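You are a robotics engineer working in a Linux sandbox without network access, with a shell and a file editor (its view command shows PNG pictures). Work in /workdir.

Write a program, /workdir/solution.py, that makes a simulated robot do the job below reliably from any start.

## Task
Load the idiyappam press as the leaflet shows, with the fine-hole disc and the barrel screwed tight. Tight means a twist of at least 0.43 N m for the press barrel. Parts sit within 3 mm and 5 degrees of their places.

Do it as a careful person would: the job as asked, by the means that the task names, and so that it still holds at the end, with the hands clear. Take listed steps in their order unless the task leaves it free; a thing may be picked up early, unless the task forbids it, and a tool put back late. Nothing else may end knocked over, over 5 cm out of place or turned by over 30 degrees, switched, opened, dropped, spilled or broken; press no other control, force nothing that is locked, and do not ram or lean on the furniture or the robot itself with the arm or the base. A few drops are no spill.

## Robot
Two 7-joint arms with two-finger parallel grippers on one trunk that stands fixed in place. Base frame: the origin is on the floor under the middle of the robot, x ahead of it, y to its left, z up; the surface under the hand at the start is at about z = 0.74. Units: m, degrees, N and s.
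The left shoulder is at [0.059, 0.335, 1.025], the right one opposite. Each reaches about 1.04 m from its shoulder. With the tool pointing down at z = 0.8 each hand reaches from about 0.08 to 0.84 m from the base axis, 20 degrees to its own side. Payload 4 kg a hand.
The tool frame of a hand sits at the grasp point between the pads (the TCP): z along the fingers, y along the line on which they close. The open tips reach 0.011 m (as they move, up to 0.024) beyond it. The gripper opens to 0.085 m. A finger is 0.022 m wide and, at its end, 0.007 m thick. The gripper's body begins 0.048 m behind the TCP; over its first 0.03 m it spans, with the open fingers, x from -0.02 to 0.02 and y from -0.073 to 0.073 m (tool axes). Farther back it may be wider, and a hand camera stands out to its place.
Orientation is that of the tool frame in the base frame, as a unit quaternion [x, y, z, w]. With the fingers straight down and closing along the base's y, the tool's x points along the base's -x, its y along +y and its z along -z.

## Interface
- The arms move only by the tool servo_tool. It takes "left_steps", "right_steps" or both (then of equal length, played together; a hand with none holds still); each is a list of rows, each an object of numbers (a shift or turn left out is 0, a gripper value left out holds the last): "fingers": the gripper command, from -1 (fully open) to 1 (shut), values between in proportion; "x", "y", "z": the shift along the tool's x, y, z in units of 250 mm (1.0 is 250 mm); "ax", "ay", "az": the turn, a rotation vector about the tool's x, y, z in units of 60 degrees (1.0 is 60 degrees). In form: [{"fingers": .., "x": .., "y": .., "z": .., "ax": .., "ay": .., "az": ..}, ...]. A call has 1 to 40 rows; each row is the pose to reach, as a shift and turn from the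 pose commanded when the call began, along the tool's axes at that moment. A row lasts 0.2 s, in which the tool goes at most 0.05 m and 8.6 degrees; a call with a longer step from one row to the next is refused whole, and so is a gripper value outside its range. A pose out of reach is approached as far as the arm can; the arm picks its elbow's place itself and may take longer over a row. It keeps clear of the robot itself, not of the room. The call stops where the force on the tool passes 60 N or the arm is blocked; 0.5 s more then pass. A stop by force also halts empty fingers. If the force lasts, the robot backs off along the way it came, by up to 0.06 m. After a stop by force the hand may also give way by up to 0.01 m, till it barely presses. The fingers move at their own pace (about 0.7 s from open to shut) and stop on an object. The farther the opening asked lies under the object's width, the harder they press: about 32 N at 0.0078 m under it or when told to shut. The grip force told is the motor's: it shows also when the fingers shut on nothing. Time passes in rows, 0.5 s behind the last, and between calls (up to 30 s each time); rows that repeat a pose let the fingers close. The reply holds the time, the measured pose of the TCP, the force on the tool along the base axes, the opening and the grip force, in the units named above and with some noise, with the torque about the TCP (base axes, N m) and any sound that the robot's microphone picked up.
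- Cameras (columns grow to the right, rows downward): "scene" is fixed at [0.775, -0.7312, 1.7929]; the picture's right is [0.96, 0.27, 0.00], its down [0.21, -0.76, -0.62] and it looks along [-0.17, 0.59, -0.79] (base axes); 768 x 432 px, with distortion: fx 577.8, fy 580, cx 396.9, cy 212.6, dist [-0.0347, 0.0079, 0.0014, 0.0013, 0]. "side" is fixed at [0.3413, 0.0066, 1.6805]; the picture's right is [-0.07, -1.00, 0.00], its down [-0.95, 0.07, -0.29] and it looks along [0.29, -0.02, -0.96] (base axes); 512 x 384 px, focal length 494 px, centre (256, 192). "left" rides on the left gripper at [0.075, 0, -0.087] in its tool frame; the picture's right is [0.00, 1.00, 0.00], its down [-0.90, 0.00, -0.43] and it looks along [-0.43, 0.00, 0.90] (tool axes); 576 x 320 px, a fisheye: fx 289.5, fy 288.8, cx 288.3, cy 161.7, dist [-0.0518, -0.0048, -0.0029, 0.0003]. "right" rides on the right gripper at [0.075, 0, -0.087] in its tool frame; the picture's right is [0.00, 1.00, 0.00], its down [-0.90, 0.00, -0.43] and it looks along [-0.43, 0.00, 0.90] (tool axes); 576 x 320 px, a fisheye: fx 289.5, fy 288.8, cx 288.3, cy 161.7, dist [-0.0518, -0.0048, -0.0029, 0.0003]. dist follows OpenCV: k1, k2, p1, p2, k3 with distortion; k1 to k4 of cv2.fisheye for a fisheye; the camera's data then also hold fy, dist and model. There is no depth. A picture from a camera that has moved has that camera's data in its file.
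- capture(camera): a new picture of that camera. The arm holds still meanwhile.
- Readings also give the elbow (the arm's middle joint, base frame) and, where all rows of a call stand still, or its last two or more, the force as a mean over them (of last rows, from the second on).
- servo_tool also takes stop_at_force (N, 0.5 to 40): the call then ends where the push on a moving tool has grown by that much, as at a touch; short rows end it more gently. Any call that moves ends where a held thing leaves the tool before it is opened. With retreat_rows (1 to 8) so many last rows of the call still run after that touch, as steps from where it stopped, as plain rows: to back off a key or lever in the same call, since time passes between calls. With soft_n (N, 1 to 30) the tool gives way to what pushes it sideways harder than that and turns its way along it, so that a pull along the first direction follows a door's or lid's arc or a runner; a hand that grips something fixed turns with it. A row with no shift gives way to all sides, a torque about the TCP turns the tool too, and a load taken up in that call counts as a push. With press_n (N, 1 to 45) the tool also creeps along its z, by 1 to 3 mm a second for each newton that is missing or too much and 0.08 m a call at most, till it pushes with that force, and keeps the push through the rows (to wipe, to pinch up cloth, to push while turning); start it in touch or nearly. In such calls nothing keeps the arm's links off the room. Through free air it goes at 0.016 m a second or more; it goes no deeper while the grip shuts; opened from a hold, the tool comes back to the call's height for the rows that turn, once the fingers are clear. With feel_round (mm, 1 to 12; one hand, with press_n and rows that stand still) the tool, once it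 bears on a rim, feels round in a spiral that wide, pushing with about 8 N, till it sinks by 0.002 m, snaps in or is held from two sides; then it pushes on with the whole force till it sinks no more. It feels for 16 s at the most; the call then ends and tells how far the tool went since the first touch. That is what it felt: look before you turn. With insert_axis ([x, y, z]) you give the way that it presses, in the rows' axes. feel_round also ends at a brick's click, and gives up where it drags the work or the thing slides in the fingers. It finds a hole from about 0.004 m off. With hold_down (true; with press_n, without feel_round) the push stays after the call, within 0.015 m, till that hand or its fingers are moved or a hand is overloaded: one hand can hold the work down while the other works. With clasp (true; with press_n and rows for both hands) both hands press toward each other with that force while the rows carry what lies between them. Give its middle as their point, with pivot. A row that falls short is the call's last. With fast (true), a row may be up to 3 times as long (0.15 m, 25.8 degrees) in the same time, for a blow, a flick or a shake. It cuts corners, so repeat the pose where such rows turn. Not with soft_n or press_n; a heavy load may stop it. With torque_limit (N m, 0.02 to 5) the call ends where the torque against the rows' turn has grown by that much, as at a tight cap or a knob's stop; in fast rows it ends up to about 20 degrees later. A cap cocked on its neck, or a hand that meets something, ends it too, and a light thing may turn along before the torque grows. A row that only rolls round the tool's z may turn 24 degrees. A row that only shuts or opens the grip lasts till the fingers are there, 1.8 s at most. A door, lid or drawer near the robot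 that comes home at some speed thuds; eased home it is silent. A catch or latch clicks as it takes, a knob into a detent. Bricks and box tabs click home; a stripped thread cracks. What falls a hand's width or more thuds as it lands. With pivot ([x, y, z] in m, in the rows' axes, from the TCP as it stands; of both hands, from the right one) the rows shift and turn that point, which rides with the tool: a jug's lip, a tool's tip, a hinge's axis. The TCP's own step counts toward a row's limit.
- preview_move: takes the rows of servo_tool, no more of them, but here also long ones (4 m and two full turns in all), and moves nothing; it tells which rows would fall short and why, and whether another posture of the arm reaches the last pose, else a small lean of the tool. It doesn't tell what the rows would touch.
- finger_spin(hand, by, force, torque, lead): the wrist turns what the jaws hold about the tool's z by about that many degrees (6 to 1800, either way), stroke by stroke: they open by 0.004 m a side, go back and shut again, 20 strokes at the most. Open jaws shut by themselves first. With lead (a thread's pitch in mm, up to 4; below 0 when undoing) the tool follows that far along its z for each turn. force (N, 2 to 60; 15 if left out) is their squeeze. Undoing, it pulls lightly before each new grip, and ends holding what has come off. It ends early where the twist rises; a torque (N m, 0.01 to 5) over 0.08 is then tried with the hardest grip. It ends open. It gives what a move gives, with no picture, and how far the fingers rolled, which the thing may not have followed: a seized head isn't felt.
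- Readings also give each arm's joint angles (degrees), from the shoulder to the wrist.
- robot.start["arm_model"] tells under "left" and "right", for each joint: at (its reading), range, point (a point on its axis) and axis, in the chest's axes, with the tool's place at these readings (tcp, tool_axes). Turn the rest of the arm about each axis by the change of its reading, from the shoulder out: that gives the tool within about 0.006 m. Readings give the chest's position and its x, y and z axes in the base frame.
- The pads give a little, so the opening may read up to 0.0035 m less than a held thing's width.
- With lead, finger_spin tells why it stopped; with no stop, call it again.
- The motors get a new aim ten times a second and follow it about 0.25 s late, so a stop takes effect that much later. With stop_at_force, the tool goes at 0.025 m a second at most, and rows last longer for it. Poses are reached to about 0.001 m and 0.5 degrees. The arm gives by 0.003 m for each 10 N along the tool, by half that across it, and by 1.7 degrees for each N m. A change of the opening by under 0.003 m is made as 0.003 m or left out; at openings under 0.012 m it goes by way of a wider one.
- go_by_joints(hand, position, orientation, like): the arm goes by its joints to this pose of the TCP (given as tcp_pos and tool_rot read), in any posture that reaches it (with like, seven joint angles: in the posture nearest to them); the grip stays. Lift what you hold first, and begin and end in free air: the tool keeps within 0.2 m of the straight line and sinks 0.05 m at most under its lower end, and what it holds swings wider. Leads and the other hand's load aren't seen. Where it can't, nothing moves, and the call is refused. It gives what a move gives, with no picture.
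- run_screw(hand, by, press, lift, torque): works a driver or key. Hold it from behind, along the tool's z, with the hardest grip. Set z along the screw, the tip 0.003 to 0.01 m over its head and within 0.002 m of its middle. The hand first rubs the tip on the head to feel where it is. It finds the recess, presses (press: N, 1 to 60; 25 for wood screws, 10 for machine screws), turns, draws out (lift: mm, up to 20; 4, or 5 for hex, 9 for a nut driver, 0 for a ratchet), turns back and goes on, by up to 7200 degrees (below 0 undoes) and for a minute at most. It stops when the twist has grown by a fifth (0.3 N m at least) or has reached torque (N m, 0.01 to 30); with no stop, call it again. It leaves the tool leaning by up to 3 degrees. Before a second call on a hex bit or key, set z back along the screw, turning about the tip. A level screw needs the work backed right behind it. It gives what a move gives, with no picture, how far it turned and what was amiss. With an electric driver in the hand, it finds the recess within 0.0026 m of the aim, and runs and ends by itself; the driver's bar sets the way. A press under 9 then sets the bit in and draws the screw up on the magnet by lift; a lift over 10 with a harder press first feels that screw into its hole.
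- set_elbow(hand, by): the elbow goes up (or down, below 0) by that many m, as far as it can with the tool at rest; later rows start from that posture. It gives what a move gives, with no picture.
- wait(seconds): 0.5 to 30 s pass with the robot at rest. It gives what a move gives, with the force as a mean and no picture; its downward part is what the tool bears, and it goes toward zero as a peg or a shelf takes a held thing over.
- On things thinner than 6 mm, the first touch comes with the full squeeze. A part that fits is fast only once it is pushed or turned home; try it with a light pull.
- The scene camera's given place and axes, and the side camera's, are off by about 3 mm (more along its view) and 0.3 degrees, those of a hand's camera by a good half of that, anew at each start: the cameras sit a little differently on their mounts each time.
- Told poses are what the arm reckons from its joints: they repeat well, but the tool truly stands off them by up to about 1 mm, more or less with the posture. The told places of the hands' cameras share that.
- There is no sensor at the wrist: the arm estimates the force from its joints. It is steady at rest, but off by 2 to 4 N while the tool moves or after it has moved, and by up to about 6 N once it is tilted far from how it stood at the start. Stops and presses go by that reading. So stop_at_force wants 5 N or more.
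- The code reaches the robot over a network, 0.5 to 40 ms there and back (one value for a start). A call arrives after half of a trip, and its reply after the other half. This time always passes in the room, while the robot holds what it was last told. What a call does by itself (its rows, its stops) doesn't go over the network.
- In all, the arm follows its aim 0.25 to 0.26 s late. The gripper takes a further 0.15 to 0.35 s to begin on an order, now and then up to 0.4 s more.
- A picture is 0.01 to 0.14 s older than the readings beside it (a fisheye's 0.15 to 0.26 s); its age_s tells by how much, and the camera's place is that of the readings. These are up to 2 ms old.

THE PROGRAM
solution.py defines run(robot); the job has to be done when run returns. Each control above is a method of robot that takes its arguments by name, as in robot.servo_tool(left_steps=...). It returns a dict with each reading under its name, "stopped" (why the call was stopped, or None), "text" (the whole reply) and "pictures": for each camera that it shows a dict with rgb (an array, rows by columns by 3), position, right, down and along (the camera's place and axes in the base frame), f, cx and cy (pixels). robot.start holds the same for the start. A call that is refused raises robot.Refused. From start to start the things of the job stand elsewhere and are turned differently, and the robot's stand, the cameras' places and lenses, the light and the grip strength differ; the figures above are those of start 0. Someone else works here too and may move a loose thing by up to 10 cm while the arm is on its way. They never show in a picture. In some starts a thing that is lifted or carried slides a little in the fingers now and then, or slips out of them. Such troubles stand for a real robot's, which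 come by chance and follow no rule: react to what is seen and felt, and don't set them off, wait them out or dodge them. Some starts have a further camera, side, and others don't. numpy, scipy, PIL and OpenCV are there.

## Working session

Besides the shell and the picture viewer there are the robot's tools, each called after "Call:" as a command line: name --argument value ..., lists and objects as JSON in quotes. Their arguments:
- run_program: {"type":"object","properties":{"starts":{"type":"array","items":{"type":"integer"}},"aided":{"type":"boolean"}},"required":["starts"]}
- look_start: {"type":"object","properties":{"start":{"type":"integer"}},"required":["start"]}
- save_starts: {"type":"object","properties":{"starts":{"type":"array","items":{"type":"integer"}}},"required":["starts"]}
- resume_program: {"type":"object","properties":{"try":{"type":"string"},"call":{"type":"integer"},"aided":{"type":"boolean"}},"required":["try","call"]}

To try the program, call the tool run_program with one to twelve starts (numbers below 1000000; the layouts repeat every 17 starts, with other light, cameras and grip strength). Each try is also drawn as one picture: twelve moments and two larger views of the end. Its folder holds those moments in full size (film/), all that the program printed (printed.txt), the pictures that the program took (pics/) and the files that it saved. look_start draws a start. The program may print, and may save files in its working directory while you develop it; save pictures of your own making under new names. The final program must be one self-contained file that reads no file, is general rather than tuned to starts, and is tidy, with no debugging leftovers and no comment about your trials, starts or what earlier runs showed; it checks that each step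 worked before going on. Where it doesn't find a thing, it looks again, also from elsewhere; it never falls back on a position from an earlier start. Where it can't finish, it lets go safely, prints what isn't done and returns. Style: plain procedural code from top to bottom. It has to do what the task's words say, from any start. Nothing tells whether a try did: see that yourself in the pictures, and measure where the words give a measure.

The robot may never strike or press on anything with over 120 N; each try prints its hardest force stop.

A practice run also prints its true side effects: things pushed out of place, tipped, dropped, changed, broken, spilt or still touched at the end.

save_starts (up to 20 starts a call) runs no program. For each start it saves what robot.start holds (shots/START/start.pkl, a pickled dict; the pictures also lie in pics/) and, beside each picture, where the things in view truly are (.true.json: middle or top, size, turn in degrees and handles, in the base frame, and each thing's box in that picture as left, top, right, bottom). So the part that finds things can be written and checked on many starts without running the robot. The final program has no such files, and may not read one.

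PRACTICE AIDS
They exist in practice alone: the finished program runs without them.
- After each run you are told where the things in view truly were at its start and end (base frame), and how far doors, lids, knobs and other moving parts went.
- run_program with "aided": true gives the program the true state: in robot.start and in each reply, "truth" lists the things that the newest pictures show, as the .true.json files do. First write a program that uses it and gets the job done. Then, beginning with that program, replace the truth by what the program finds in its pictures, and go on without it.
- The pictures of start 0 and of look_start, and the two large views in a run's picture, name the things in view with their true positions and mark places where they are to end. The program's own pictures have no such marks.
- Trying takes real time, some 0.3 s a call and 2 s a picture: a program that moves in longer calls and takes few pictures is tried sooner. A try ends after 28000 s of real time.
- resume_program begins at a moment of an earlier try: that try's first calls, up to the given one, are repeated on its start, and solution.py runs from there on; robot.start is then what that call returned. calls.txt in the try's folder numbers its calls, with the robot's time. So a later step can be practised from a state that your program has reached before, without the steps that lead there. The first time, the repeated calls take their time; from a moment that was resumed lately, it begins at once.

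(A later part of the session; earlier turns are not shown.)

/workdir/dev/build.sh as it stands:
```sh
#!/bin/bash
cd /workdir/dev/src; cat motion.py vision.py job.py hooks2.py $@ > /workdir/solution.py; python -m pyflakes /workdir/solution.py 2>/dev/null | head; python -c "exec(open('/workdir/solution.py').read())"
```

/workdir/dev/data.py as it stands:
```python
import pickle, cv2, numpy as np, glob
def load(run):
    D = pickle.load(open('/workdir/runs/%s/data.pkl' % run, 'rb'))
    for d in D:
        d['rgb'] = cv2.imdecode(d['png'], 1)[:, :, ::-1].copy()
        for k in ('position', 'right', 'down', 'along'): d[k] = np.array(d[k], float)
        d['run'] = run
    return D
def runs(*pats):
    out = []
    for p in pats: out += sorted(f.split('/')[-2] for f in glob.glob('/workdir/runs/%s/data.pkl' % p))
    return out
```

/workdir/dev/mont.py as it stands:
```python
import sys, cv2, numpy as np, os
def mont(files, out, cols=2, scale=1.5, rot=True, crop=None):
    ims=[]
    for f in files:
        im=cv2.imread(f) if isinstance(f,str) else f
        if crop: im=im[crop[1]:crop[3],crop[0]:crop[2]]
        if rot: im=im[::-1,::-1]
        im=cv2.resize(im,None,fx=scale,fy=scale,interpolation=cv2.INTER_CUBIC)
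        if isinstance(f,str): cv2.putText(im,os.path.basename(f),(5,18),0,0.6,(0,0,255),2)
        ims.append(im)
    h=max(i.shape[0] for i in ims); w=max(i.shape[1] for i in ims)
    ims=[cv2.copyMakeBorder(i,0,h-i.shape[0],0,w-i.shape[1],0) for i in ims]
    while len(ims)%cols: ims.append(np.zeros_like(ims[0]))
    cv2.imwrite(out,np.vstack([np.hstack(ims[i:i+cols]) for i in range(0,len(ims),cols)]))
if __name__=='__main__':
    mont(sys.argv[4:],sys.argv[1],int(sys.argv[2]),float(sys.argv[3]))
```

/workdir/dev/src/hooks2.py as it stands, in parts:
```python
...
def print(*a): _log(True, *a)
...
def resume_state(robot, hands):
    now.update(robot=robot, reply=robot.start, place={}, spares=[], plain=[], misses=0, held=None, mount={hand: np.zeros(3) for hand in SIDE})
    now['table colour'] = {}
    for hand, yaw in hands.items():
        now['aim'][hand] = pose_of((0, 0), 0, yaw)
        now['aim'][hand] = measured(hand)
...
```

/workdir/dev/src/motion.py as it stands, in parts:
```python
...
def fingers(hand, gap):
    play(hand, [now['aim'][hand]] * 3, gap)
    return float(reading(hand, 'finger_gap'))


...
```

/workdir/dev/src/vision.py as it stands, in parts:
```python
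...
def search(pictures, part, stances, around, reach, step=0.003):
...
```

```bash
cd /workdir/runs; python ../dev/g10.py 048; grep -n -E "stand_up|SEEN.*dough" 048_start115/full.txt | sed -n 1,40p | cut -c1-215
```

```text
34.8 048_start115 n16 lag 1.4 dF 1.1 gend 35.1 gf 2.0 0.8 ok []
34.8 048_start130 n16 lag 1.5 dF 2.5 gend 35.1 gf 2.7 1.4 ok ['T180:23.2', 'T178:23.2']
34.8 048_start131 n16 lag 0.7 dF 2.5 gend 35.2 gf 1.6 1.6 ok ['T0:21.5', 'T0:20.3']
34.8 048_start135 n16 lag 1.5 dF 3.3 gend 35.2 gf 1.7 1.7 ok ['T180:23.1', 'T179:23.']
35.1 048_start115 n16 lag 0.9 dF 2.8 gend 35.6 gf 1.5 1.0 ok []
35.1 048_start115 n16 lag 1.0 dF 1.2 gend 35.6 gf 1.9 1.6 ok ['T0:20.4', 'T2:19.2']
35.1 048_start130 n16 lag 1.2 dF 1.2 gend 35.7 gf 1.5 1.3 ok ['T0:21.6', 'T0:21.3']
35.2 048_start131 n16 lag 1.4 dF 2.5 gend 35.6 gf 1.6 1.2 ok ['T180:22.1', 'T179:22.']
35.2 048_start131 n16 lag 1.5 dF 1.9 gend 35.6 gf 1.8 1.7 ok []
35.2 048_start135 n16 lag 0.1 dF 0.8 gend 35.5 gf 1.4 1.0 ok ['T0:20.1', 'T2:19.5']
35.3 048_start133 n16 lag 1.4 dF 2.2 gend 35.6 gf 2.0 0.8 ok ['T0:21.9', 'T0:21.2']
35.3 048_start134 n16 lag 1.2 dF 2.8 gend 36.0 gf 1.8 1.2 ok ['T0:21.1', 'T1:19.5']
35.5 048_start135 n16 lag -0.4 dF 3.3 gend 36.0 gf 1.6 0.5 ok []
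35.6 048_start115 n16 lag 0.4 dF 2.8 gend 35.9 gf 1.4 1.0 ok []
35.6 048_start115 n16 lag 0.6 dF 2.0 gend 35.9 gf 1.4 1.0 ok []
35.6 048_start115 n16 lag 1.2 dF 1.9 gend 35.9 gf 1.2 1.0 ok []
35.6 048_start115 n16 lag 1.5 dF 1.6 gend 35.9 gf 2.1 1.5 ok ['T0:21.4', 'T1:22.1']
35.6 048_start133 n16 lag 0.8 dF 1.7 gend 36.0 gf 1.1 0.6 ok []
35.6 048_start133 n16 lag 1.1 dF 2.4 gend 36.0 gf 1.5 1.5 ok ['T180:22.1', 'F180:75.9']
35.7 048_start130 n16 lag 1.0 dF 1.8 gend 36.0 gf 1.5 1.3 ok []
35.7 048_start134 n16 lag 1.2 dF 0.4 gend 36.0 gf 1.5 1.0 ok ['T0:22.', 'T1:22.4']
35.7 048_start134 n16 lag 1.8 dF 1.8 gend 36.0 gf 1.3 0.9 ok []
11:SEEN 3 dough 0.45 [ 0.6069 -0.1866  0.7701] err [-0.1  0.4  0.1] foot err [-0.1  0.4] yaw err -0.0 tilt 0.0/0 m 0.99 survey<experiment
88:SEEN 23 dough 0.015 [ 0.6054 -0.1857  0.7714] err [-1.6  1.3  1.4] foot err [-1.6  1.3] yaw err -0.0 tilt 0.0/0 m 1.00 find<pick<experiment
92:SEEN 24 dough 0.008 [ 0.605  -0.1857  0.7716] err [-2.   1.3  1.6] foot err [-2.   1.3] yaw err -0.0 tilt 0.0/0 m 1.00 pick<experiment
149:SEEN 34 dough 0.14 [ 0.481  -0.1428  0.7609] err [-2.   0.2  1.9] foot err [ 16.7 -17.9] yaw err -0.0 tilt 90.0/86 m 0.94 hunt<experiment
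153:SEEN 35 dough 0.015 [ 0.4818 -0.1434  0.762 ] err [-1.2 -0.4  3. ] foot err [ 17.  -18.9] yaw err -0.0 tilt 90.0/86 m 1.00 find<pick<experiment
157:SEEN 36 dough 0.008 [ 0.4807 -0.143   0.7624] err [-2.3 -0.   3.4] foot err [ 15.8 -18.6] yaw err -0.0 tilt 90.0/86 m 0.98 pick<experiment
178: 169.4 call 146 stand_up right dough from pick<experiment
179:   171.9 R stand_up<pick<experiment [ 0.4765 -0.1387  0.9   ] [-45.7   0.    0. ] err [0.2 0.4 0. ] [ 0.1 -0.2 -0.2] gap 0.0359 0.6 F [1.3, 0.2, -1.3] Mz 0.06 E [ 0.24 -0.24  1.39] [ 28  29   5  97  -3  54 112] 
180:   173.6 R travel<stand_up<pick<experiment [ 0.41 -0.14  0.9 ] [-80.   0.   0.] err [ 0.4 -0.2 -1. ] [-0.   0.1 -0.1] gap 0.0359 1.2 F [1.0, 0.1, -1.1] Mz 0.12 E [ 0.19 -0.24  1.41] [ 37  22  12 109  -6  49  78]
181:   175.5 R stand_up<pick<experiment [ 0.41 -0.14  0.88] [-80.   -7.8  44.3] err [ 0.7  0.4 -0.2] [-0.1  0.2 -0.3] gap 0.0359 0.5 F [0.7, 1.1, -0.3] Mz 0.05 E [ 0.29 -0.41  1.37] [-18  36 -20 116 -46  49 137]   
182:   178.0 R stand_up<pick<experiment [ 0.41 -0.14  0.86] [-80.  -11.3  64. ] err [ 0.4  0.7 -0.2] [-0.1  0.2  0.2] gap 0.0359 1.0 F [0.4, -0.5, 0.1] Mz -0.17 E [ 0.36 -0.46  1.29] [-22  52 -14 114 -56  63 160]   
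183:   180.8 R stand_up<pick<experiment [ 0.41  -0.14   0.801] [-80.  -13.9  78.8] err [ 0.5  0.3 -0.3] [ 0.3 -0.2 -0.2] gap 0.0356 0.0 F [-1.0, -0.5, 0.0] Mz -0.37 E [ 0.43 -0.47  1.17] [-20  70  -7 106 -60  76 173
184:   183.6 R touch_down<stand_up<pick<experiment [ 0.41  -0.14   0.775] [-80.  -13.9  78.8] err [ 0.6 -0.2 10.9] [ 0.3 -0.1 -0.3] gap 0.0356 0.2 F [-0.1, -1.1, -0.2] Mz -0.36 E [ 0.42 -0.5   1.15] [-24  73 -13 104
185:   184.8 R touch_down<stand_up<pick<experiment [ 0.41  -0.14   0.775] [-80.  -13.9  78.8] err [0.6 0.3 8.8] [ 0.   0.3 -0.2] gap 0.0356 0.1 F [-0.9, -0.8, 0.5] Mz -0.41 E [ 0.42 -0.52  1.14] [-27  74 -16 104 -54
186:   186.4 R fingers<stand_up<pick<experiment [ 0.4106 -0.1397  0.7838] [-80.  -13.6  78.6] err [ 0.1  0.  -0.1] [-0.4 -0.1  0.3] gap 0.0608 0.1 F [-1.8, -1.0, -0.1] Mz -0.57 E [ 0.42 -0.52  1.14] [-27  75 -16 104
187:   188.5 R stand_up<pick<experiment [ 0.4204 -0.1991  0.7888] [-80.  -13.9  78.8] err [-0.3  0.1 -0.5] [-0.4  0.2  0.1] gap 0.0608 0.0 F [-0.6, -0.4, 0.1] Mz -0.42 E [ 0.39 -0.56  1.14] [-34  74 -16  99 -46  73 
188:   191.2 R stand_up<pick<experiment [ 0.4204 -0.1991  0.88  ] [-80.   -7.8  44.3] err [-0.1 -0.2 -0.5] [ 0.1 -0.4  0.1] gap 0.0608 0.1 F [0.6, -1.1, 0.2] Mz -0.03 E [ 0.29 -0.42  1.36] [-19  36 -10 113 -43  59 1
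189:   193.1 R stand_up<pick<experiment [ 0.4204 -0.1991  0.9   ] [-80.   0.  -0.] err [ 0.7 -0.8 -0.7] [ 0.2 -0.4  0.4] gap 0.0608 0.0 F [0.8, 0.3, 0.9] Mz 0.05 E [ 0.2  -0.26  1.42] [ 29  21  12 111  -6  49  87]  
196:SEEN 38 dough 0.14 [ 0.4236 -0.1602  0.7608] err [-1.4 -0.2  1.8] foot err [  9.5 -23.8] yaw err -0.0 tilt 90.0/86 m 0.90 hunt<pick<experiment
199:SEEN 39 dough 0.015 [ 0.424  -0.1599  0.762 ] err [-1.   0.1  3. ] foot err [  9.7 -23.6] yaw err -0.0 tilt 90.0/86 m 0.97 find<pick<experiment
203:SEEN 40 dough 0.008 [ 0.4235 -0.1597  0.7621] err [-1.5  0.3  3.1] foot err [  9.7 -23.2] yaw err -0.0 tilt 90.0/86 m 0.93 pick<experiment
224: 226.5 call 191 stand_up right dough from pick<experiment
225:   229.1 R stand_up<pick<experiment [ 0.4209 -0.1543  0.9   ] [-64.5   0.    0. ] err [ 0.7 -0.4 -1.1] [-0.1 -0.4  0.2] gap 0.0359 0.6 F [0.9, -1.3, -0.8] Mz 0.11 E [ 0.22 -0.28  1.41] [ 19  23  -9 107   4  50  
226:   230.2 R travel<stand_up<pick<experiment [ 0.41 -0.14  0.9 ] [-80.   0.   0.] err [ 0.3 -0.3 -1.1] [ 0.1 -0.4  0.4] gap 0.0359 0.7 F [1.1, 0.5, -0.2] Mz 0.14 E [ 0.21 -0.27  1.41] [ 24  23  -6 108   2  50  70]
227:   232.1 R stand_up<pick<experiment [ 0.41 -0.14  0.88] [-80.   -7.8  44.3] err [ 0.4  0.  -0.9] [-0.2 -0.1  0.1] gap 0.0359 0.8 F [0.8, -0.7, 1.0] Mz 0.03 E [ 0.29 -0.46  1.35] [-28  40 -35 116 -34  43 127]   
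228:   234.7 R stand_up<pick<experiment [ 0.41 -0.14  0.86] [-80.  -11.3  64. ] err [ 0.4 -0.2 -0.5] [ 0.1 -0.3  0.2] gap 0.0359 0.7 F [0.1, -1.0, -0.7] Mz -0.17 E [ 0.35 -0.5   1.27] [-29  54 -24 113 -50  57 154]  
229:   237.8 R stand_up<pick<experiment [ 0.41  -0.14   0.801] [-80.  -13.9  78.8] err [-0.3 -0.3 -0.7] [-0.3 -0.1  0.3] gap 0.0356 0.1 F [-0.2, -0.2, 0.6] Mz -0.32 E [ 0.43 -0.49  1.16] [-22  71 -10 105 -58  74 172
230:   240.6 R touch_down<stand_up<pick<experiment [ 0.41  -0.14   0.775] [-80.  -13.9  78.8] err [-0.8  0.3 10.7] [-0.3 -0.2  0.3] gap 0.0356 0.1 F [-0.8, -0.7, 0.5] Mz -0.43 E [ 0.42 -0.53  1.14] [-28  75 -17 104 
231:   241.7 R touch_down<stand_up<pick<experiment [ 0.41  -0.14   0.775] [-80.  -13.9  78.8] err [-0.7 -0.1  9.7] [-0.5 -0.   0.2] gap 0.0356 0.2 F [-0.4, -0.7, 0.6] Mz -0.26 E [ 0.41 -0.53  1.13] [-29  75 -19 104 
232:   243.4 R fingers<stand_up<pick<experiment [ 0.4093 -0.1401  0.7847] [-80.5 -13.9  79. ] err [0.  0.1 0.1] [ 0.5  0.  -0.2] gap 0.0608 0.0 F [0.3, -0.5, 0.7] Mz -0.1 E [ 0.41 -0.53  1.14] [-29  75 -19 104 -52  
233:   245.5 R stand_up<pick<experiment [ 0.4204 -0.1991  0.7897] [-80.  -13.9  78.8] err [0.5 0.2 0. ] [ 0.1 -0.  -0. ] gap 0.0608 0.0 F [0.3, -1.1, -0.7] Mz -0.27 E [ 0.39 -0.57  1.14] [-35  75 -19  99 -44  71 162
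234:   248.2 R stand_up<pick<experiment [ 0.4204 -0.1991  0.88  ] [-80.   -7.8  44.3] err [-0.1 -0.   0.2] [0.1 0.5 0.2] gap 0.0608 0.1 F [1.3, 0.2, -0.2] Mz 0.07 E [ 0.29 -0.43  1.36] [-22  36 -14 113 -42  56 141] 
235:   250.1 R stand_up<pick<experiment [ 0.4204 -0.1991  0.9   ] [-80.   0.  -0.] err [0.5 0.3 0.6] [0.2 0.2 0.1] gap 0.0608 0.0 F [1.1, -1.0, 0.1] Mz 0.07 E [ 0.2  -0.27  1.42] [ 27  20   9 111  -4  48  85]   
242:SEEN 42 dough 0.14 [ 0.3969 -0.1629  0.7608] err [-2.1 -0.9  1.8] foot err [-12.4 -24.8] yaw err 0.0 tilt 90.0/94 m 0.91 hunt<pick<experiment
246:SEEN 43 dough 0.015 [ 0.3979 -0.1638  0.7615] err [-1.1 -1.8  2.5] foot err [-11.2 -25.8] yaw err 0.0 tilt 90.0/94 m 0.98 find<pick<experiment
250:SEEN 44 dough 0.008 [ 0.3976 -0.1628  0.7603] err [-1.4 -0.8  1.3] foot err [-10.9 -25.1] yaw err 0.0 tilt 90.0/94 m 0.90 pick<experiment
271: 286.0 call 237 stand_up right dough from pick<experiment
272:   288.5 R stand_up<pick<experiment [ 0.3997 -0.1573  0.9   ] [-111.3    0.     0. ] err [ 0.2 -0.1  0.4] [-0.1  0.3  0.1] gap 0.0359 0.9 F [0.7, 0.1, -1.4] Mz -0.02 E [ 0.15 -0.16  1.4 ] [ 66  27  54 113 -27  5
273:   290.1 R travel<stand_up<pick<experiment [ 0.41 -0.14  0.9 ] [-80.   0.   0.] err [ 0.   0.1 -0.1] [0.1 0.3 0. ] gap 0.0359 0.2 F [-0.2, -0.3, -0.3] Mz 0.12 E [ 0.16 -0.17  1.4 ] [ 61  26  45 110 -23  53  95] 
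274:   292.0 R stand_up<pick<experiment [ 0.41 -0.14  0.88] [-80.   -7.8  44.3] err [-0.1  0.2  0.2] [ 0.3 -0.   0.1] gap 0.0359 1.2 F [1.0, 0.0, -0.5] Mz 0.05 E [ 0.3  -0.28  1.37] [ 14  36  25 118 -62  70 154]   
```

```bash
cd /workdir/runs; for d in 048_* 047_start12[0-9]; do echo -n "$d: "; grep -E "set_dough_gap|slide_on_dough<" $d/full.txt | python -c "
import sys,re
out=[];prev=None
for l in sys.stdin:
    if 'set_dough_gap' in l:
        g=float(re.search(r'gap ([\d.]+)',l).group(1))*1000
        if g<42: out.append('%.1f'%g)
        else: out.append('/')
    elif out[-1]!='|': out.append('|')
print(' '.join(out).replace('| /','|'))"; done; grep -n -A22 "SEEN 4[45] dough 0.008" 048_start133/full.txt | cut -c1-200 | tail -8
```

```text
048_start115: / 35.1 35.1 | 35.6 35.6 | 35.6 35.6 | 35.6 35.6 | 34.8 34.8 | 35.1 35.1 | 35.6 35.6 |
048_start130: / 35.1 35.1 | 35.7 / 34.5 / 35.7 / 34.5 / 35.7 / 34.5 / 35.7 / 34.5 / 35.7 / 34.5 / 35.7 / 34.5 / 35.7 / 34.5 / 35.7 / 34.5 / 35.7 35.7 | 34.8 34.8 |
048_start131: / 34.8 34.8 | 35.2 35.2 | 35.2 35.2 |
048_start133: / 35.3 35.3 | 35.6 35.6 | 35.6 35.6 |
048_start134: / 35.3 35.3 | 35.7 / 34.4 / 35.7 / 34.4 / 35.7 / 34.4 / 35.7 / 35.7 / 34.4 / 35.7 / 34.4 / 35.7 / 34.4 / 35.7 / 34.4 / 35.7 / 35.7 35.7 | 35.7 / 34.4 / 35.7 / 34.4 / 35.7 / 34.4 / 35.7 / 35.7 / 34.4 / 35.7 / 34.4 / 35.7 / 34.4 / 35.7 / 34.4 / 35.7 / 35.7 35.7 |
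048_start135: / 35.2 35.2 | 35.5 35.5 | 34.8 34.8 |
047_start120: / 34.0 34.0 |
047_start121: / 33.9 33.9 |
047_start122: / 33.9 33.9 |
047_start123: / 34.4 34.4 |
047_start124: / 33.9 33.9 | 34.6 34.6 |
047_start125: / 34.4 34.4 |
047_start126: / 34.0 34.0 | 34.7 34.7 |
047_start127: / 34.4 34.4 |
047_start128: / 34.5 34.5 |
047_start129: / 34.8 34.8 |
238-   257.9 R slide_on_dough<close_on<pick<experiment [ 0.4046 -0.1134  0.798 ] [-30.   0.   0.] err [0.6 0.3 0.1] [-0.   0.2 -0.3] gap 0.036 0.2 F [0.0, 0.3, 2.6] Mz 0.21 E [ 0.28 -0.23  1.37] [ 25 
239-   259.0 R slide_on_dough<close_on<pick<experiment [ 0.4046 -0.1134  0.7957] [-30.   0.   0.] err [0.5 0.3 0.6] [-0.   0.2 -0.3] gap 0.036 0.7 F [-0.3, 0.3, 2.6] Mz 0.13 E [ 0.28 -0.23  1.37] [ 26
240-   260.1 R slide_on_dough<close_on<pick<experiment [ 0.4046 -0.1134  0.7934] [-30.   0.   0.] err [0.5 0.5 0.7] [-0.   0.2 -0.3] gap 0.036 0.9 F [-0.2, 0.2, 3.0] Mz 0.14 E [ 0.28 -0.23  1.37] [ 26
241-   261.2 R slide_on_dough<close_on<pick<experiment [ 0.4046 -0.1134  0.791 ] [-30.   0.   0.] err [0.5 0.4 0.7] [-0.   0.2 -0.3] gap 0.036 0.6 F [-0.6, 0.6, 3.2] Mz 0.06 E [ 0.28 -0.23  1.37] [ 26
242-   262.4 R slide_on_dough<close_on<pick<experiment [ 0.4046 -0.1134  0.7887] [-30.   0.   0.] err [ 0.2 -0.2  0.6] [-0.   0.2 -0.3] gap 0.036 1.3 F [-0.1, 1.1, 3.6] Mz 0.13 E [ 0.28 -0.23  1.37] [
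243-   263.5 R slide_on_dough<close_on<pick<experiment [ 0.4046 -0.1134  0.7863] [-30.   0.   0.] err [ 0.2 -0.4  1.1] [-0.   0.2 -0.3] gap 0.036 1.5 F [-0.5, 0.4, 2.7] Mz 0.18 E [ 0.29 -0.23  1.37] [
244-PIC 45 call 209 still_held<still_held<take_hold<pick
245-HELD 45 dough True [ 0.4053 -0.1141  0.7653] err [-0.7  0.9 -0.7] foot err [-0.4  0.7] yaw err 0.0 tilt 0.8/180 m 0.87 off [-0.5  0.  22.1]
```

```bash
cd /workdir/runs; for d in 048_start130 048_start134; do echo -n "$d: "; grep -E "set_dough_gap" $d/full.txt | sed -E 's/.*gap ([0-9.]+) .*/\1/' | tr '\n' ' '; echo; done; ls -d *start13 *start21 2>/dev/null; for d in $(ls -d *_start21); do head -c 2500 $d/printed.txt; done
```

```text
048_start130: 0.0452 0.0351 0.0351 0.0455 0.0357 0.0444 0.0345 0.0455 0.0357 0.0464 0.0345 0.0464 0.0357 0.0476 0.0345 0.0484 0.0357 0.0484 0.0345 0.0444 0.0357 0.0444 0.0345 0.0455 0.0357 0.0464 0.0345 0.0464 0.0357 0.0476 0.0345 0.0484 0.0357 0.0484 0.0345 0.0444 0.0357 0.0357 0.0447 0.0348 0.0348 
048_start134: 0.0453 0.0353 0.0353 0.0456 0.0357 0.0443 0.0344 0.0456 0.0357 0.0465 0.0344 0.0465 0.0357 0.0477 0.0344 0.0484 0.0357 0.0484 0.0357 0.0443 0.0344 0.0443 0.0357 0.0456 0.0344 0.0465 0.0357 0.0465 0.0344 0.0477 0.0357 0.0484 0.0344 0.0484 0.0357 0.0443 0.0357 0.0357 0.045 0.0357 0.045 0.0344 0.0456 0.0357 0.0468 0.0344 0.0468 0.0357 0.0477 0.0344 0.0487 0.0357 0.0487 0.0357 0.0443 0.0344 0.0443 0.0357 0.0456 0.0344 0.0465 0.0357 0.0465 0.0344 0.0477 0.0357 0.0484 0.0344 0.0484 0.0357 0.0443 0.0357 0.0357 
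018_start13
018_start21
019_start13
019_start21
020_start13
020_start21
021_start13
021_start21
023_start13
023_start21
024_start21
025_start13
025_start21
026_start13
026_start21
027_start21
028_start21
029_start21
030_start21
031_start13
031_start21
032_start13
035_start13
036_start13
037_start13
    90.9 R aim [ 0.603 -0.19   0.801] [-30.   0.   0.] err [-0.1  0.8 -0.6] [ 0.1  0.3 -0.1] gap 0.0328 0.0 F [0.7, 0.9, 2.6] Mz 0.02 j7 113.7  STOP stopped in row 3 (right hand): the held thing left the tool; the commanded pose is now the measured one 
DOUGH [(0.0411, 0.1), (0.0384, 0.0), (0.0355, 0.7), (0.0328, 0.0)]
!!! SLID dough [ 0.2  0.2 19.8] tilt 0 gap 0.0328 0.2 t 91.8
!!! SLID dough [-104.4  -53.9   -0.5] tilt 0 gap 0.0328 0.0 t 93.8
!!! LOST dough {'name': 'dough roll', 'centre': [0.603, -0.189, 0.77], 'size': [0.038, 0.038, 0.052], 'yaw': -88.0, 'tilt': 0, 'foot_top_z': [0.744, 0.796]} at hand [  0.5398  -0.0909   0.8199 -29.9071  -0.2215   0.0591]
DOUGH [(0.0417, 0.0), (0.0384, 0.0), (0.0355, 0.0), (0.0328, 0.5)]
!!! SLID dough [-0.  -1.5 19. ] tilt 0 gap 0.0325 0.0 t 109.8
!!! SLID dough [-104.7  -53.7   -0.2] tilt 0 gap 0.0325 0.0 t 111.7
!!! LOST dough {'name': 'dough roll', 'centre': [0.603, -0.19, 0.77], 'size': [0.038, 0.038, 0.052], 'yaw': -88.0, 'tilt': 0, 'foot_top_z': [0.744, 0.796]} at hand [  0.5394  -0.0902   0.8199 -29.9071  -0.3322   0.0887]
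DOUGH [(0.0417, 0.0), (0.0384, 0.1), (0.0355, 0.0), (0.0328, 0.4)]
!!! SLID dough [ 0.5  1.1 18.9] tilt 0 gap 0.0325 0.1 t 128.0
!!! SLID dough [-104.7  -56.2   -0.3] tilt 0 gap 0.0325 0.1 t 129.9
!!! LOST dough {'name': 'dough roll', 'centre': [0.603, -0.19, 0.77], 'size': [0.038, 0.038, 0.052], 'yaw': -89.0, 'tilt': 0, 'foot_top_z': [0.744, 0.796]} at hand [  0.5398  -0.0899   0.8198 -29.9071  -0.2215   0.0591]
strength 33.7 34.0[32.8:3.4 34.3:2.6 33.2:3.0 33.2:3.4] 33.5[33.2:0.1]
one 1.4/+0.4 1.2/+0.0 1.2/+0.6 1.2/+0.2 | 1.1/+0.4 1.3/+0.0 1.2/+0.6 1.3/+0.2 | 0.9/+0.4 1.2/+0.0 1.3/+0.6 1.2/+0.2 | 1.1/+0.4 1.2/+0.0 1.2/+0.6 1.3/+0.2 | 1.1/+0.4 1.2/+0.0 1.2/+0.6 1.2/+0.2 | 1.2/+0.4 1.2/+0.0 1.2/+0.6 1.2/-0.3 | 1.1/+0.4 1.3/+0.0 1.2/+0.2 1.2/-0.3 | 1.1/+0.4 1.2/+0.0 1.3/+0.2 1.2/-0.3 |
quick 1.1/+0.4 1.2/+0.0 1.3/+0.2 1.2/-0.3 | 0.9/+0.4 1.2/+0.0 1.2/+0.2 1.2/-0.3 | 1.1/+0.4 1.3/+0.0 1.2/+0.2 1.2/-0.3 | 1.1/+0.4 1.2/+0.0 1.2/+0.2 1.2/-0.3 | 1.2/+0.4 1.2/+0.0 1.2/+0.2 1.2/-0.3 | 1.1/+0.4 1.2/+0.0 1.2/+0.2 1.2/-0.3 | 1.2/+0.0 1.2/-0.6 1.2/+0.2 1.2/-0.3 | 1.1/+0.0 1.2/-0.6 1.3/+0.2 1.2/-0.3 |
moving 1.2/+0.0 1.2/-0.6 1.3/+0.2 1.2/-0.3 | 1.2/+0.0 1.2/-0.6 1.2/+0.2 1.2/-0.3 | 1.2/+0.0 1.2/-0.6 1.2/+0.2 1.2/-0.3 | 1.2/+0.0 1.2/-0.6 1.2/+0.2 1.2/-0.3 | 1.2/+0.0 1.3/-0.6 1.2/+0.2 1.2/-0.3 | 1.2/+0.0 1.2/-0.6 1.2/+0.2 1.2/-0.3 | 1.2/+0.0 1.2/-0.6 1.2/+0.2 1.3/+0.5 | 1.2/+0.0 1.2/+0.6 1.2/+0.2 1.2/+0.5 |
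three 1.6/+0.0 1.1/+0.6 1.1/-0.3 1.1/+0.5 | 1.5/+0.0 1.1/+0.3 1.1/-0.3 1.1/+0.5 | 1.5/+0.0 1.1/+0.3 1.1/-0.3 1.6/+0.5 | 1.5/+0.0 1.1/+0.3 1.1/-0.3 1.2/+0.5 | 1.5/+0.0 1.1/+0.3 1.1/-0.3 1.1/+0.5 | 1.5/+0.0 1.1/+0.3 1.1/-0.3 1.2/+0.5 | 1.3/+0.0 1.1/+0.3 1.1/-0.3 1.1/+0.5 | 1.6/+0.0 1.1/+0.3 1.1/-0.3 1.1/+0.5 |
variant 2 strength 33.7 cycles 3
g 34.5 e 0: 34.0:0.1 | 34.0:0.0/F0.0/z770/t0 34.0:0.1/F0.1/z770/t0 34.3:0.3/F1.5/z770/t0 34.8:2.7/F1.3/z769/t1 34.8:2.2/F1.0/z770/t0 | up 34.3:1.0 z797 t1
g 33.5 e 0: 33.7:0.1 | 33.7:0.2/F0.2/z770/t0 33.7:0.0/F1.5/z770/t0 33.7:1.0/F3.2/z769/t0 34.3:2.2/F5.6/z768/t0 34.0:2.1/F3.1/z770/t1 | up 34.0:1.6 z799 t1
    52.7 R aim [ 0.6025 -0.1871  0.797 ] [-30.   0.   0.] err [0.5 0.  3.4] [-0.1 -0.1 -0.1] gap 0.0325 2.7 F [-0.3, 1.9, 2.8] Mz -0.04 j7 113.5  STOP stopped in row 4 (right hand): the held thing left the tool; the commanded pose is now the measured one 
g 33.5 e 1: 34.0:0.1 | 34.0:0.1/F-0.6/z770/t0 34.0:0.3/F-0.2/z770/t0 34.0:0.3/F1.6/z769/t1 35.2:5.1/F-0.3/z769/t0 32.5:2.7/F0.3/z770/t0 | up 32.5:2.7 z797 t0
    69.5 R aim [ 0.604  -0.1843  0.827 ] [-30.   0.   0.] err [  0.4   0.1 -21.9] [-0.1  0.   0. ] gap 0.034 1.8 F [-1.4, 1.7, -1.0] Mz -0.09 j7 113.4  STOP stopped in row 1 (right hand): the held thing left the tool; the commanded pose is now the measured one 
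g 33.5 e 2: 33.7:0.0 | 33.7:0.1/F0.5/z770/t0 33.7:0.7/F1.0/z770/t0 33.7:0.2/F1.7/z769/t1 34.3:2.4/F4.2/z768/t1 34.3:3.4/F3.2/z769/t1 | up 34.0:1.3 z776 t1
```

```bash
cd /workdir/dev; cat > src/exp2.py <<'E'
def experiment(robot):
    resume_state(robot, {'right': 0})
    h = 'right'
    def cyc(name, vias, order=0.0349):
        out = []
        for via in vias:
            a = fingers(h, via); b = fingers(h, order)
            out.append('%.1f>%.1f' % (a * 1000, b * 1000))
        print(name, ' '.join(out))
    cyc('44', [0.044] * 3)
    cyc('far', [0.05, 0.055, 0.06, 0.065, 0.07, 0.075, 0.08])
    cyc('open', [0.085] * 4)
    cyc('44', [0.044] * 2)
    cyc('below', [0.03, 0.027, 0.024, 0.02, 0.016])
    cyc('44', [0.044] * 2)
    cyc('small', [0.01, 0.006, 0.003])
    cyc('44', [0.044] * 2)
    cyc('shut', [0.0] * 4)
    cyc('44', [0.044] * 2)
    cyc('near', [0.0381, 0.0385, 0.039, 0.0395, 0.040, 0.041])
    cyc('open', [0.085] * 2)
E
./build.sh exp2.py
```

```text
(no output)
```

Call:
run_program --starts '[130,134]' --aided true

```text
start 130: the program ran to its end; ended at 131 s after 84 calls; force stops 0; side effects: none; picture: runs/049_start130/film.png
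truly, at the start (base frame, m): press ring middle [0.661, -0.079, 0.751], turned -105.0 degrees; fine-hole disc middle [0.6, 0.117, 0.757], turned -77.0 degrees; dough roll middle [0.607, -0.247, 0.77], turned -89.0 degrees; press plunger middle [0.707, -0.285, 0.795], turned -89.0 degrees; press barrel middle [0.702, 0.14, 0.791], turned -77.0 degrees; green tray middle [0.662, -0.286, 0.745], turned -89.0 degrees; star disc middle [0.584, 0.185, 0.757], turned -77.0 degrees; slot disc middle [0.616, 0.048, 0.757], turned -77.0 degrees; blue tray middle [0.653, 0.129, 0.748], turned -77.0 degrees
truly, at the end (base frame, m): press ring middle [0.661, -0.079, 0.751], turned -105.0 degrees; fine-hole disc middle [0.6, 0.117, 0.757], turned -77.0 degrees; dough roll middle [0.607, -0.247, 0.77], turned -89.0 degrees; press plunger middle [0.707, -0.285, 0.795], turned -89.0 degrees; press barrel middle [0.702, 0.14, 0.791], turned -77.0 degrees; green tray middle [0.662, -0.286, 0.745], turned -89.0 degrees; star disc middle [0.584, 0.185, 0.757], turned -77.0 degrees; slot disc middle [0.616, 0.048, 0.757], turned -77.0 degrees; blue tray middle [0.653, 0.129, 0.748], turned -77.0 degrees
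44 44.1>34.8 44.1>34.8 44.1>34.8
far 49.9>34.8 54.8>34.8 60.0>34.8 64.7>34.8 69.9>34.8 74.8>34.8 80.0>34.8
open 85.3>35.1 85.3>35.1 85.3>34.5 85.3>35.1
44 44.4>35.1 44.4>35.1
below 30.4>35.1 27.3>35.1 24.4>35.1 20.3>35.1 16.5>35.1
44 44.4>35.1 44.4>35.1
small 10.4>35.1 6.7>34.8 3.5>35.7
44 44.4>35.7 44.4>35.7
shut 0.0>34.8 0.0>34.8 0.0>34.8 0.0>34.8
44 44.1>34.8 44.1>34.8
near 38.0>34.8 38.9>34.8 38.9>34.8 40.0>34.8 40.0>34.8 40.9>34.8
open 85.3>34.8 85.3>35.1
END 131 s, 84 calls, 0 pictures

start 134: the program ran to its end; ended at 133 s after 84 calls; force stops 0; side effects: none; picture: runs/049_start134/film.png
truly, at the start (base frame, m): press ring middle [0.684, 0.081, 0.751], turned -100.0 degrees; fine-hole disc middle [0.645, 0.327, 0.757], turned -95.0 degrees; dough roll middle [0.642, -0.075, 0.77], turned -87.0 degrees; press plunger middle [0.744, -0.109, 0.795], turned -87.0 degrees; press barrel middle [0.749, 0.318, 0.791], turned -95.0 degrees; slot disc middle [0.639, 0.257, 0.757], turned -95.0 degrees; star disc middle [0.651, 0.396, 0.757], turned -95.0 degrees; blue tray middle [0.699, 0.322, 0.748], turned -95.0 degrees; green tray middle [0.699, -0.112, 0.745], turned -87.0 degrees
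truly, at the end (base frame, m): press ring middle [0.684, 0.081, 0.751], turned -100.0 degrees; fine-hole disc middle [0.645, 0.327, 0.757], turned -95.0 degrees; dough roll middle [0.642, -0.075, 0.77], turned -87.0 degrees; press plunger middle [0.744, -0.109, 0.795], turned -87.0 degrees; press barrel middle [0.749, 0.318, 0.791], turned -95.0 degrees; slot disc middle [0.639, 0.257, 0.757], turned -95.0 degrees; star disc middle [0.651, 0.396, 0.757], turned -95.0 degrees; blue tray middle [0.699, 0.322, 0.748], turned -95.0 degrees; green tray middle [0.699, -0.112, 0.745], turned -87.0 degrees
44 44.3>35.3 44.3>35.3 44.3>35.3
far 50.5>35.3 55.2>35.3 60.5>35.3 65.1>35.3 70.4>35.3 75.3>35.3 80.0>34.7
open 85.3>34.7 85.3>35.7 85.3>34.7 85.3>35.3
44 44.3>35.3 44.3>35.3
below 30.4>35.3 27.3>35.3 24.5>35.3 20.5>35.3 16.4>35.3
44 44.3>35.3 44.3>35.3
small 10.5>35.3 6.8>34.7 3.7>34.4
44 44.3>34.4 44.3>34.4
shut 0.0>34.7 0.0>34.7 0.0>34.7 0.0>34.7
44 44.0>34.7 44.0>34.7
near 38.1>34.7 38.7>34.7 38.7>34.7 40.0>34.7 40.0>34.7 40.9>34.7
open 85.3>35.7 85.3>35.7
END 132 s, 84 calls, 0 pictures
```

```bash
cd /workdir/runs; grep -n -E "stand_up|SEEN.*dough" 048_start115/full.txt | sed -n 41,90p | cut -c1-175 | grep -v "travel<" | sed -n '8,36p'; grep -n -E "put_down|HELD.*dough|LOWERED" 048_start115/full.txt | sed -n 8,22p | cut -c1-200
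```

```text
282:   309.3 R stand_up<pick<experiment [ 0.4204 -0.1991  0.9   ] [-80.   0.  -0.] err [ 0.3 -0.1  0.9] [-0.  -0.   0.2] gap 0.0601 0.1 F [1.1, 1.0, 1.2] Mz 0.1 E [ 0.19 -0.26
289:SEEN 46 dough 0.14 [ 0.4082 -0.1269  0.7607] err [ 0.2 -1.9 -8.3] foot err [  6.9 -27. ] yaw err 0.0 tilt 90.0/148 m 0.74 hunt<pick<experiment
293:SEEN 47 dough 0.015 [ 0.408  -0.1292  0.7614] err [ 0.  -4.2 -7.6] foot err [  5.1 -29.8] yaw err 0.0 tilt 90.0/148 m 0.72 find<pick<experiment
297:SEEN 48 dough 0.008 [ 0.4067 -0.1292  0.7641] err [-1.3 -4.2 -4.9] foot err [  0.9 -30.1] yaw err 0.0 tilt 90.0/148 m 0.70 pick<experiment
318: 343.9 call 282 stand_up right dough from pick<experiment
319:   346.5 R stand_up<pick<experiment [ 0.4062 -0.1232  0.9   ] [-85.1   0.    0. ] err [-0.6 -0.6  0.2] [ 0.  -0.2  0.1] gap 0.0356 1.4 F [-0.1, 1.2, -0.8] Mz 0.04 E [ 0.17
321:   349.3 R stand_up<pick<experiment [ 0.41 -0.14  0.88] [-80.   -7.8  44.3] err [ 0.3 -0.3  0.1] [ 0.2 -0.4 -0.3] gap 0.0351 0.8 F [0.8, -0.1, -2.0] Mz -0.01 E [ 0.3  -0.3
322:   351.4 R stand_up<pick<experiment [ 0.41 -0.14  0.86] [-80.  -11.3  64. ] err [ 0.  -0.9 -0.1] [ 0.1 -0.2  0.1] gap 0.0351 1.1 F [0.7, -0.7, 0.1] Mz -0.02 E [ 0.38 -0.41
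323:   353.9 R stand_up<pick<experiment [ 0.41  -0.14   0.801] [-80.  -13.9  78.8] err [-0.3 -1.1  0.3] [ 0.1 -0.5  0.2] gap 0.0351 0.9 F [0.2, -0.9, -1.2] Mz -0.29 E [ 0.43 -
324:   357.4 R touch_down<stand_up<pick<experiment [ 0.41  -0.14   0.775] [-80.  -13.9  78.8] err [ 0.  -0.1  2.9] [-0.  -0.2  0.1] gap 0.0351 1.0 F [0.1, 0.4, 0.4] Mz -0.26 E
325:   358.5 R touch_down<stand_up<pick<experiment [ 0.41  -0.14   0.775] [-80.  -13.9  78.8] err [0.  0.2 2.4] [ 0.  -0.2 -0.3] gap 0.0351 0.6 F [-0.8, -0.1, 0.8] Mz -0.32 E 
326:   360.2 R fingers<stand_up<pick<experiment [ 0.41   -0.1398  0.7774] [-80.  -14.1  78.5] err [ 0.2 -0.1 -0.6] [ 0.1 -0.  -0.2] gap 0.0603 0.0 F [-0.3, -0.6, 0.7] Mz -0.32
327:   362.3 R stand_up<pick<experiment [ 0.4204 -0.1991  0.7824] [-80.  -13.9  78.8] err [-0.2  0.2 -0.4] [ 0.3 -0.2 -0.1] gap 0.0603 0.0 F [-0.3, 0.9, -0.2] Mz -0.38 E [ 0.4
328:   365.1 R stand_up<pick<experiment [ 0.4204 -0.1991  0.88  ] [-80.   -7.8  44.3] err [-0.6 -0.  -0.3] [ 0.3 -0.   0.2] gap 0.0603 0.1 F [0.3, -0.6, -0.6] Mz -0.2 E [ 0.29
329:   367.0 R stand_up<pick<experiment [ 0.4204 -0.1991  0.9   ] [-80.   0.  -0.] err [ 0.1  0.3 -0.2] [-0.   0.2 -0.1] gap 0.0603 0.1 F [1.4, 0.0, 0.0] Mz 0.04 E [ 0.2  -0.2
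336:SEEN 50 dough 0.14 [ 0.4068 -0.1238  0.7604] err [-0.2 -0.8  1.4] foot err [  4.9 -26.3] yaw err 0.0 tilt 90.0/94 m 0.89 hunt<pick<experiment
340:SEEN 51 dough 0.015 [ 0.4063 -0.1234  0.7618] err [-0.7 -0.4  2.8] foot err [  4.3 -25.9] yaw err 0.0 tilt 90.0/94 m 1.00 find<pick<experiment
344:SEEN 52 dough 0.008 [ 0.4066 -0.1224  0.7618] err [-0.4  0.6  2.8] foot err [  5.2 -24.8] yaw err 0.0 tilt 90.0/94 m 0.94 pick<experiment
365: 402.0 call 328 stand_up right dough from pick<experiment
366:   404.6 R stand_up<pick<experiment [ 0.4053 -0.1165  0.9   ] [-77.6   0.    0. ] err [-0.8 -0.5  0. ] [-0.  0.  0.] gap 0.0356 0.7 F [0.9, 0.3, -1.3] Mz 0.07 E [ 0.17 -0.
368:   407.4 R stand_up<pick<experiment [ 0.41 -0.14  0.88] [-80.   -7.8  44.3] err [-0.2  0.5  0. ] [-0.1 -0.  -0.3] gap 0.0356 1.0 F [2.0, 0.3, -0.4] Mz 0.07 E [ 0.29 -0.36 
369:   409.5 R stand_up<pick<experiment [ 0.41 -0.14  0.86] [-80.  -11.3  64. ] err [ 0.1 -0.4  0.3] [ 0.2 -0.1 -0.3] gap 0.0356 0.9 F [0.6, -0.4, -1.1] Mz -0.09 E [ 0.37 -0.4
370:   412.0 R stand_up<pick<experiment [ 0.41  -0.14   0.801] [-80.  -13.9  78.8] err [-0.2  0.1 -0.3] [ 0.3 -0.3 -0.1] gap 0.0356 0.9 F [0.4, -0.6, -0.8] Mz -0.19 E [ 0.42 -
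371:   415.9 R touch_down<stand_up<pick<experiment [ 0.41  -0.14   0.775] [-80.  -13.9  78.8] err [0.2 0.7 2.2] [ 0.3 -0.3 -0.3] gap 0.0356 0.3 F [1.4, -1.3, 0.4] Mz -0.19 E [
372:   416.9 R touch_down<stand_up<pick<experiment [ 0.41  -0.14   0.775] [-80.  -13.9  78.8] err [0.  0.7 2. ] [ 0.4 -0.4 -0.5] gap 0.0356 0.5 F [1.6, -0.2, 1.4] Mz -0.09 E [
373:   418.6 R fingers<stand_up<pick<experiment [ 0.41   -0.1393  0.777 ] [-79.6 -14.2  78.3] err [ 0.   0.  -0.3] [-0.  -0.1 -0.2] gap 0.0603 0.0 F [0.5, -0.4, -0.3] Mz -0.21
374:   420.7 R stand_up<pick<experiment [ 0.4204 -0.1991  0.782 ] [-80.  -13.9  78.8] err [ 0.1 -0.2 -0.1] [-0.4  0.2  0.1] gap 0.0603 0.1 F [-0.3, -0.4, -0.5] Mz -0.26 E [ 0.
375:   423.4 R stand_up<pick<experiment [ 0.4204 -0.1991  0.88  ] [-80.   -7.8  44.3] err [ 0.5 -0.  -0.6] [0.  0.1 0.1] gap 0.0603 0.0 F [1.2, -0.9, 0.1] Mz -0.02 E [ 0.29 -0
376:   425.4 R stand_up<pick<experiment [ 0.4204 -0.1991  0.9   ] [-80.   0.  -0.] err [ 0.2 -0.6  0. ] [-0.1 -0.1  0.2] gap 0.0603 0.1 F [0.6, 0.8, -0.1] Mz 0.03 E [ 0.2  -0.
132:HELD 31 dough True [ 0.4956 -0.1431  0.7902] err [-1.4 -0.1 -0.8] foot err [-1.4 -0. ] yaw err -0.0 tilt 0.1/1 m 0.84 off [-1.2 -0.3 19.5]
135:HELD 32 dough True [ 0.4733 -0.1347  0.7906] err [-1.7  0.3 -0.4] foot err [-1.7  0.3] yaw err -0.0 tilt 0.2/2 m 0.82 off [-1.1 -0.2 19.2]
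140: 135.9 call 114 put_down right dough from experiment
141:   137.3 R fingers<release<put_down<experiment [ 0.4727 -0.1341  0.8715] [-42.6   0.    0. ] err [0.6 0.7 0.6] [-0.1  0.1 -0. ] gap 0.0515 0.1 F [0.9, 0.2, -0.2] Mz 0.08 E [ 0.25 -0.23  1.39] [ 28
142:   138.8 R release<put_down<experiment [ 0.4727 -0.1341  0.9165] [-42.6   0.    0. ] err [0.2 0.6 0.3] [-0.1  0.3  0. ] gap 0.0515 0.1 F [0.4, 0.4, -0.7] Mz 0.04 E [ 0.23 -0.24  1.4 ] [ 28  27   4
412:HELD 57 dough True [ 0.407  -0.1268  0.7659] err [-1.   0.2 -0.1] foot err [-0.6 -0. ] yaw err -0.0 tilt 1.1/0 m 0.87 off [-0.3 -0.1 21.4]
415:HELD 58 dough True [ 0.4079 -0.1275  0.7961] err [-1.1  0.5 -0.9] foot err [-1.2  0.5] yaw err -0.0 tilt 0.2/1 m 0.89 off [-1.  -0.2 22.1]
417: 460.2 call 377 put_down right dough from experiment
418:   461.2 R put_down<experiment [ 0.4074 -0.1271  0.8121] [-30.   -0.9   0.6] err [ 0.2 -0.  -0.1] [-0.  -0.2  0. ] gap 0.0359 0.6 F [0.9, 0.3, 0.2] Mz 0.13 E [ 0.27 -0.24  1.38] [ 24  33  -7 112  
419:   463.6 R touch_down<lower<lower<put_down [ 0.4074 -0.1271  0.7891] [-30.   -0.9   0.6] err [0.5 0.3 0.4] [-0.  -0.2  0. ] gap 0.0359 1.1 F [1.1, 0.0, 0.4] Mz 0.12 E [ 0.28 -0.23  1.37] [ 25  36 
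420:LOWERED dough 0.7414
421:   465.1 R fingers<release<put_down<experiment [ 0.4074 -0.1271  0.7891] [-30.   -0.9   0.6] err [0.5 0.3 0.5] [-0.  -0.2  0. ] gap 0.0507 0.2 F [1.1, 0.0, 1.0] Mz 0.11 E [ 0.28 -0.23  1.37] [ 25 
422:   466.6 R release<put_down<experiment [ 0.4074 -0.1271  0.8341] [-30.   -0.9   0.6] err [0.4 0.2 0.9] [-0.  -0.1  0.1] gap 0.0507 0.0 F [0.0, 1.0, 0.6] Mz 0.08 E [ 0.25 -0.25  1.39] [ 24  30  -6 
449: 493.8 call 402 put_down left barrel from experiment
450:   494.9 L fingers<release<put_down<experiment [0.7094 0.201  0.8873] [53.6  0.   0. ] err [ 0.6 -0.7  0. ] [ 0.1  0.1 -0.2] gap 0.0655 0.0 F [-1.8, 0.7, 0.4] Mz -0.14 E [0.41 0.27 1.25] [ 11  57 
```

```bash
cd /workdir/runs; grep -E "SEEN.*barrel" 048_start130/full.txt | tail -16 | cut -c1-170; cat ../dev/g3.py | head -40; cat ../dev/g5.py | head -40
```

```text
SEEN 3 barrel 0.45 [0.7015 0.1397 0.7894] err [-0.5 -0.3 -1.6] foot err [-0.5 -0.3] yaw err -0.1 tilt 0.0/0 m 0.89 survey<experiment
SEEN 50 barrel 0.015 [0.703  0.1396 0.7888] err [ 1.  -0.4 -2.2] foot err [ 1.  -0.4] yaw err -0.3 tilt 0.0/0 m 0.94 find<pick<experiment
SEEN 51 barrel 0.008 [0.7028 0.1396 0.7885] err [ 0.8 -0.4 -2.5] foot err [ 0.8 -0.4] yaw err -0.4 tilt 0.0/0 m 0.94 pick<experiment
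SEEN 68 barrel 0.14 [0.5427 0.129  0.773 ] err [-3.3  2.  -3. ] foot err [-42.2 -25.3] yaw err -7.9 tilt 90.0/99 m 0.68 hunt<experiment
UNSEEN 69 barrel 0.015 [0.5427 0.129  0.773 ] err [-3.3  2.  -3. ] foot err [-42.2 -25.3] yaw err -7.9 tilt 90.0/99 m 0.17 find<pick<experiment
SEEN 71 barrel 0.14 [0.5455 0.125  0.7718] err [-0.5 -2.  -4.2] foot err [-34.3 -35.3] yaw err 1.7 tilt 90.0/99 m 0.69 hunt<find<pick<experiment
UNSEEN 72 barrel 0.015 [0.5455 0.125  0.7718] err [-0.5 -2.  -4.2] foot err [-34.3 -35.3] yaw err 1.7 tilt 90.0/99 m 0.50 find<pick<experiment
UNSEEN 74 barrel 0.14 [0.5455 0.125  0.7718] err [-0.5 -2.  -4.2] foot err [-34.3 -35.3] yaw err 1.7 tilt 90.0/99 m 0.70 hunt<find<pick<experiment
UNSEEN 75 barrel 0.2 [0.5455 0.125  0.7718] err [-0.5 -2.  -4.2] foot err [-34.3 -35.3] yaw err 1.7 tilt 90.0/99 m 0.68 hunt<find<pick<experiment
SEEN 76 barrel 0.3 [0.5458 0.1266 0.7727] err [-0.2 -0.4 -3.3] foot err [-34.7 -33. ] yaw err 0.4 tilt 90.0/99 m 0.70 hunt<find<pick<experiment
UNSEEN 77 barrel 0.015 [0.5458 0.1266 0.7727] err [-0.2 -0.4 -3.3] foot err [-34.7 -33. ] yaw err 0.4 tilt 90.0/99 m 0.64 find<pick<experiment
SEEN 79 barrel 0.14 [0.5514 0.1183 0.7728] err [ 5.4 -8.7 -3.2] foot err [-28.7 -41.8] yaw err 1.1 tilt 90.0/99 m 0.70 hunt<find<pick<experiment
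UNSEEN 80 barrel 0.015 [0.5514 0.1183 0.7728] err [ 5.4 -8.7 -3.2] foot err [-28.7 -41.8] yaw err 1.1 tilt 90.0/99 m 0.56 find<pick<experiment
SEEN 82 barrel 0.14 [0.5457 0.1253 0.7725] err [-0.3 -1.7 -3.5] foot err [-34.3 -34.8] yaw err 1.3 tilt 90.0/99 m 0.69 hunt<find<pick<experiment
import data, numpy as np, cv2, pickle, sys
exec(open('src/motion.py').read()); exec(open('src/vision.py').read()); exec(open('src/job.py').read())
np.set_printoptions(suppress=True, precision=4, linewidth=200)
def pics(run):
    D = data.load(run)
    for d in D:
        d['axes'] = np.array([d['right'], d['down'], d['along']], float).T
        prepare(d, d['T'], d['pose'], d['gap'])
    return D
if __name__ == '__main__':
    import mont
    ims = []
    for s in (1, 2, 5, 8, 12, 14):
        D = pics('035_start%d' % s)
        now['bare'] = b = bare_places(D[:4], 0.04)
        print(s, len(b), work_spot())
        for k in (0, 1):
            im = D[k]['rgb'][:, :, ::-1].copy()
            u, v = project(D[k], np.c_[b, np.full(len(b), TABLE)])
            for x, y in zip(u, v): cv2.circle(im, (int(x), int(y)), 2, (0, 0, 255), -1)
            ims.append(im[::-1, ::-1].copy())
    mont.mont(ims, '../v/bare.png', 4, 0.7, False)
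from g3 import *
import mont
def st(D, i): now.update(pickle.loads(D[i]['state']))
def draw(d, part, centre, axes, label=''):
    im = cv2.resize(d['rgb'][:, :, ::-1], None, fx=2, fy=2, interpolation=cv2.INTER_CUBIC)
    p, a, kind, _ = outline(part, centre, axes, d['position'])
    u, v = project(d, p); cl = colours_at(d, p[None])[0, :, CLEAR]
    for x, y, k, c in zip(u, v, kind, cl):
        if k: cv2.circle(im, (int(2 * x + .5), int(2 * y + .5)), 2, (255, 0, 255) if c < .5 else (0, 0, 255) if k == 1 else (255, 255, 0), -1)
    im = im[::-1, ::-1].copy(); cv2.putText(im, '%s m %.2f' % (label, match([d], part, centre, axes)), (10, 30), 0, 1, (0, 0, 255), 2)
    return im
if __name__ == '__main__':
    ims = []
    D = pics('039_start103')
    for i in (53, 54):
        st(D, i); c, a = now['place']['press']; a = turned(D[i]['all_truth']['barrel']['yaw']); ims.append(draw(D[i], 'press', c, a, str(i)))
    D = pics('039_start104')
    for i in (47, 81):
        st(D, i); ims.append(draw(D[i], 'disc', *now['place']['disc'], str(i)))
    mont.mont(ims, '../v/a.png', 2, 0.75, False)
```

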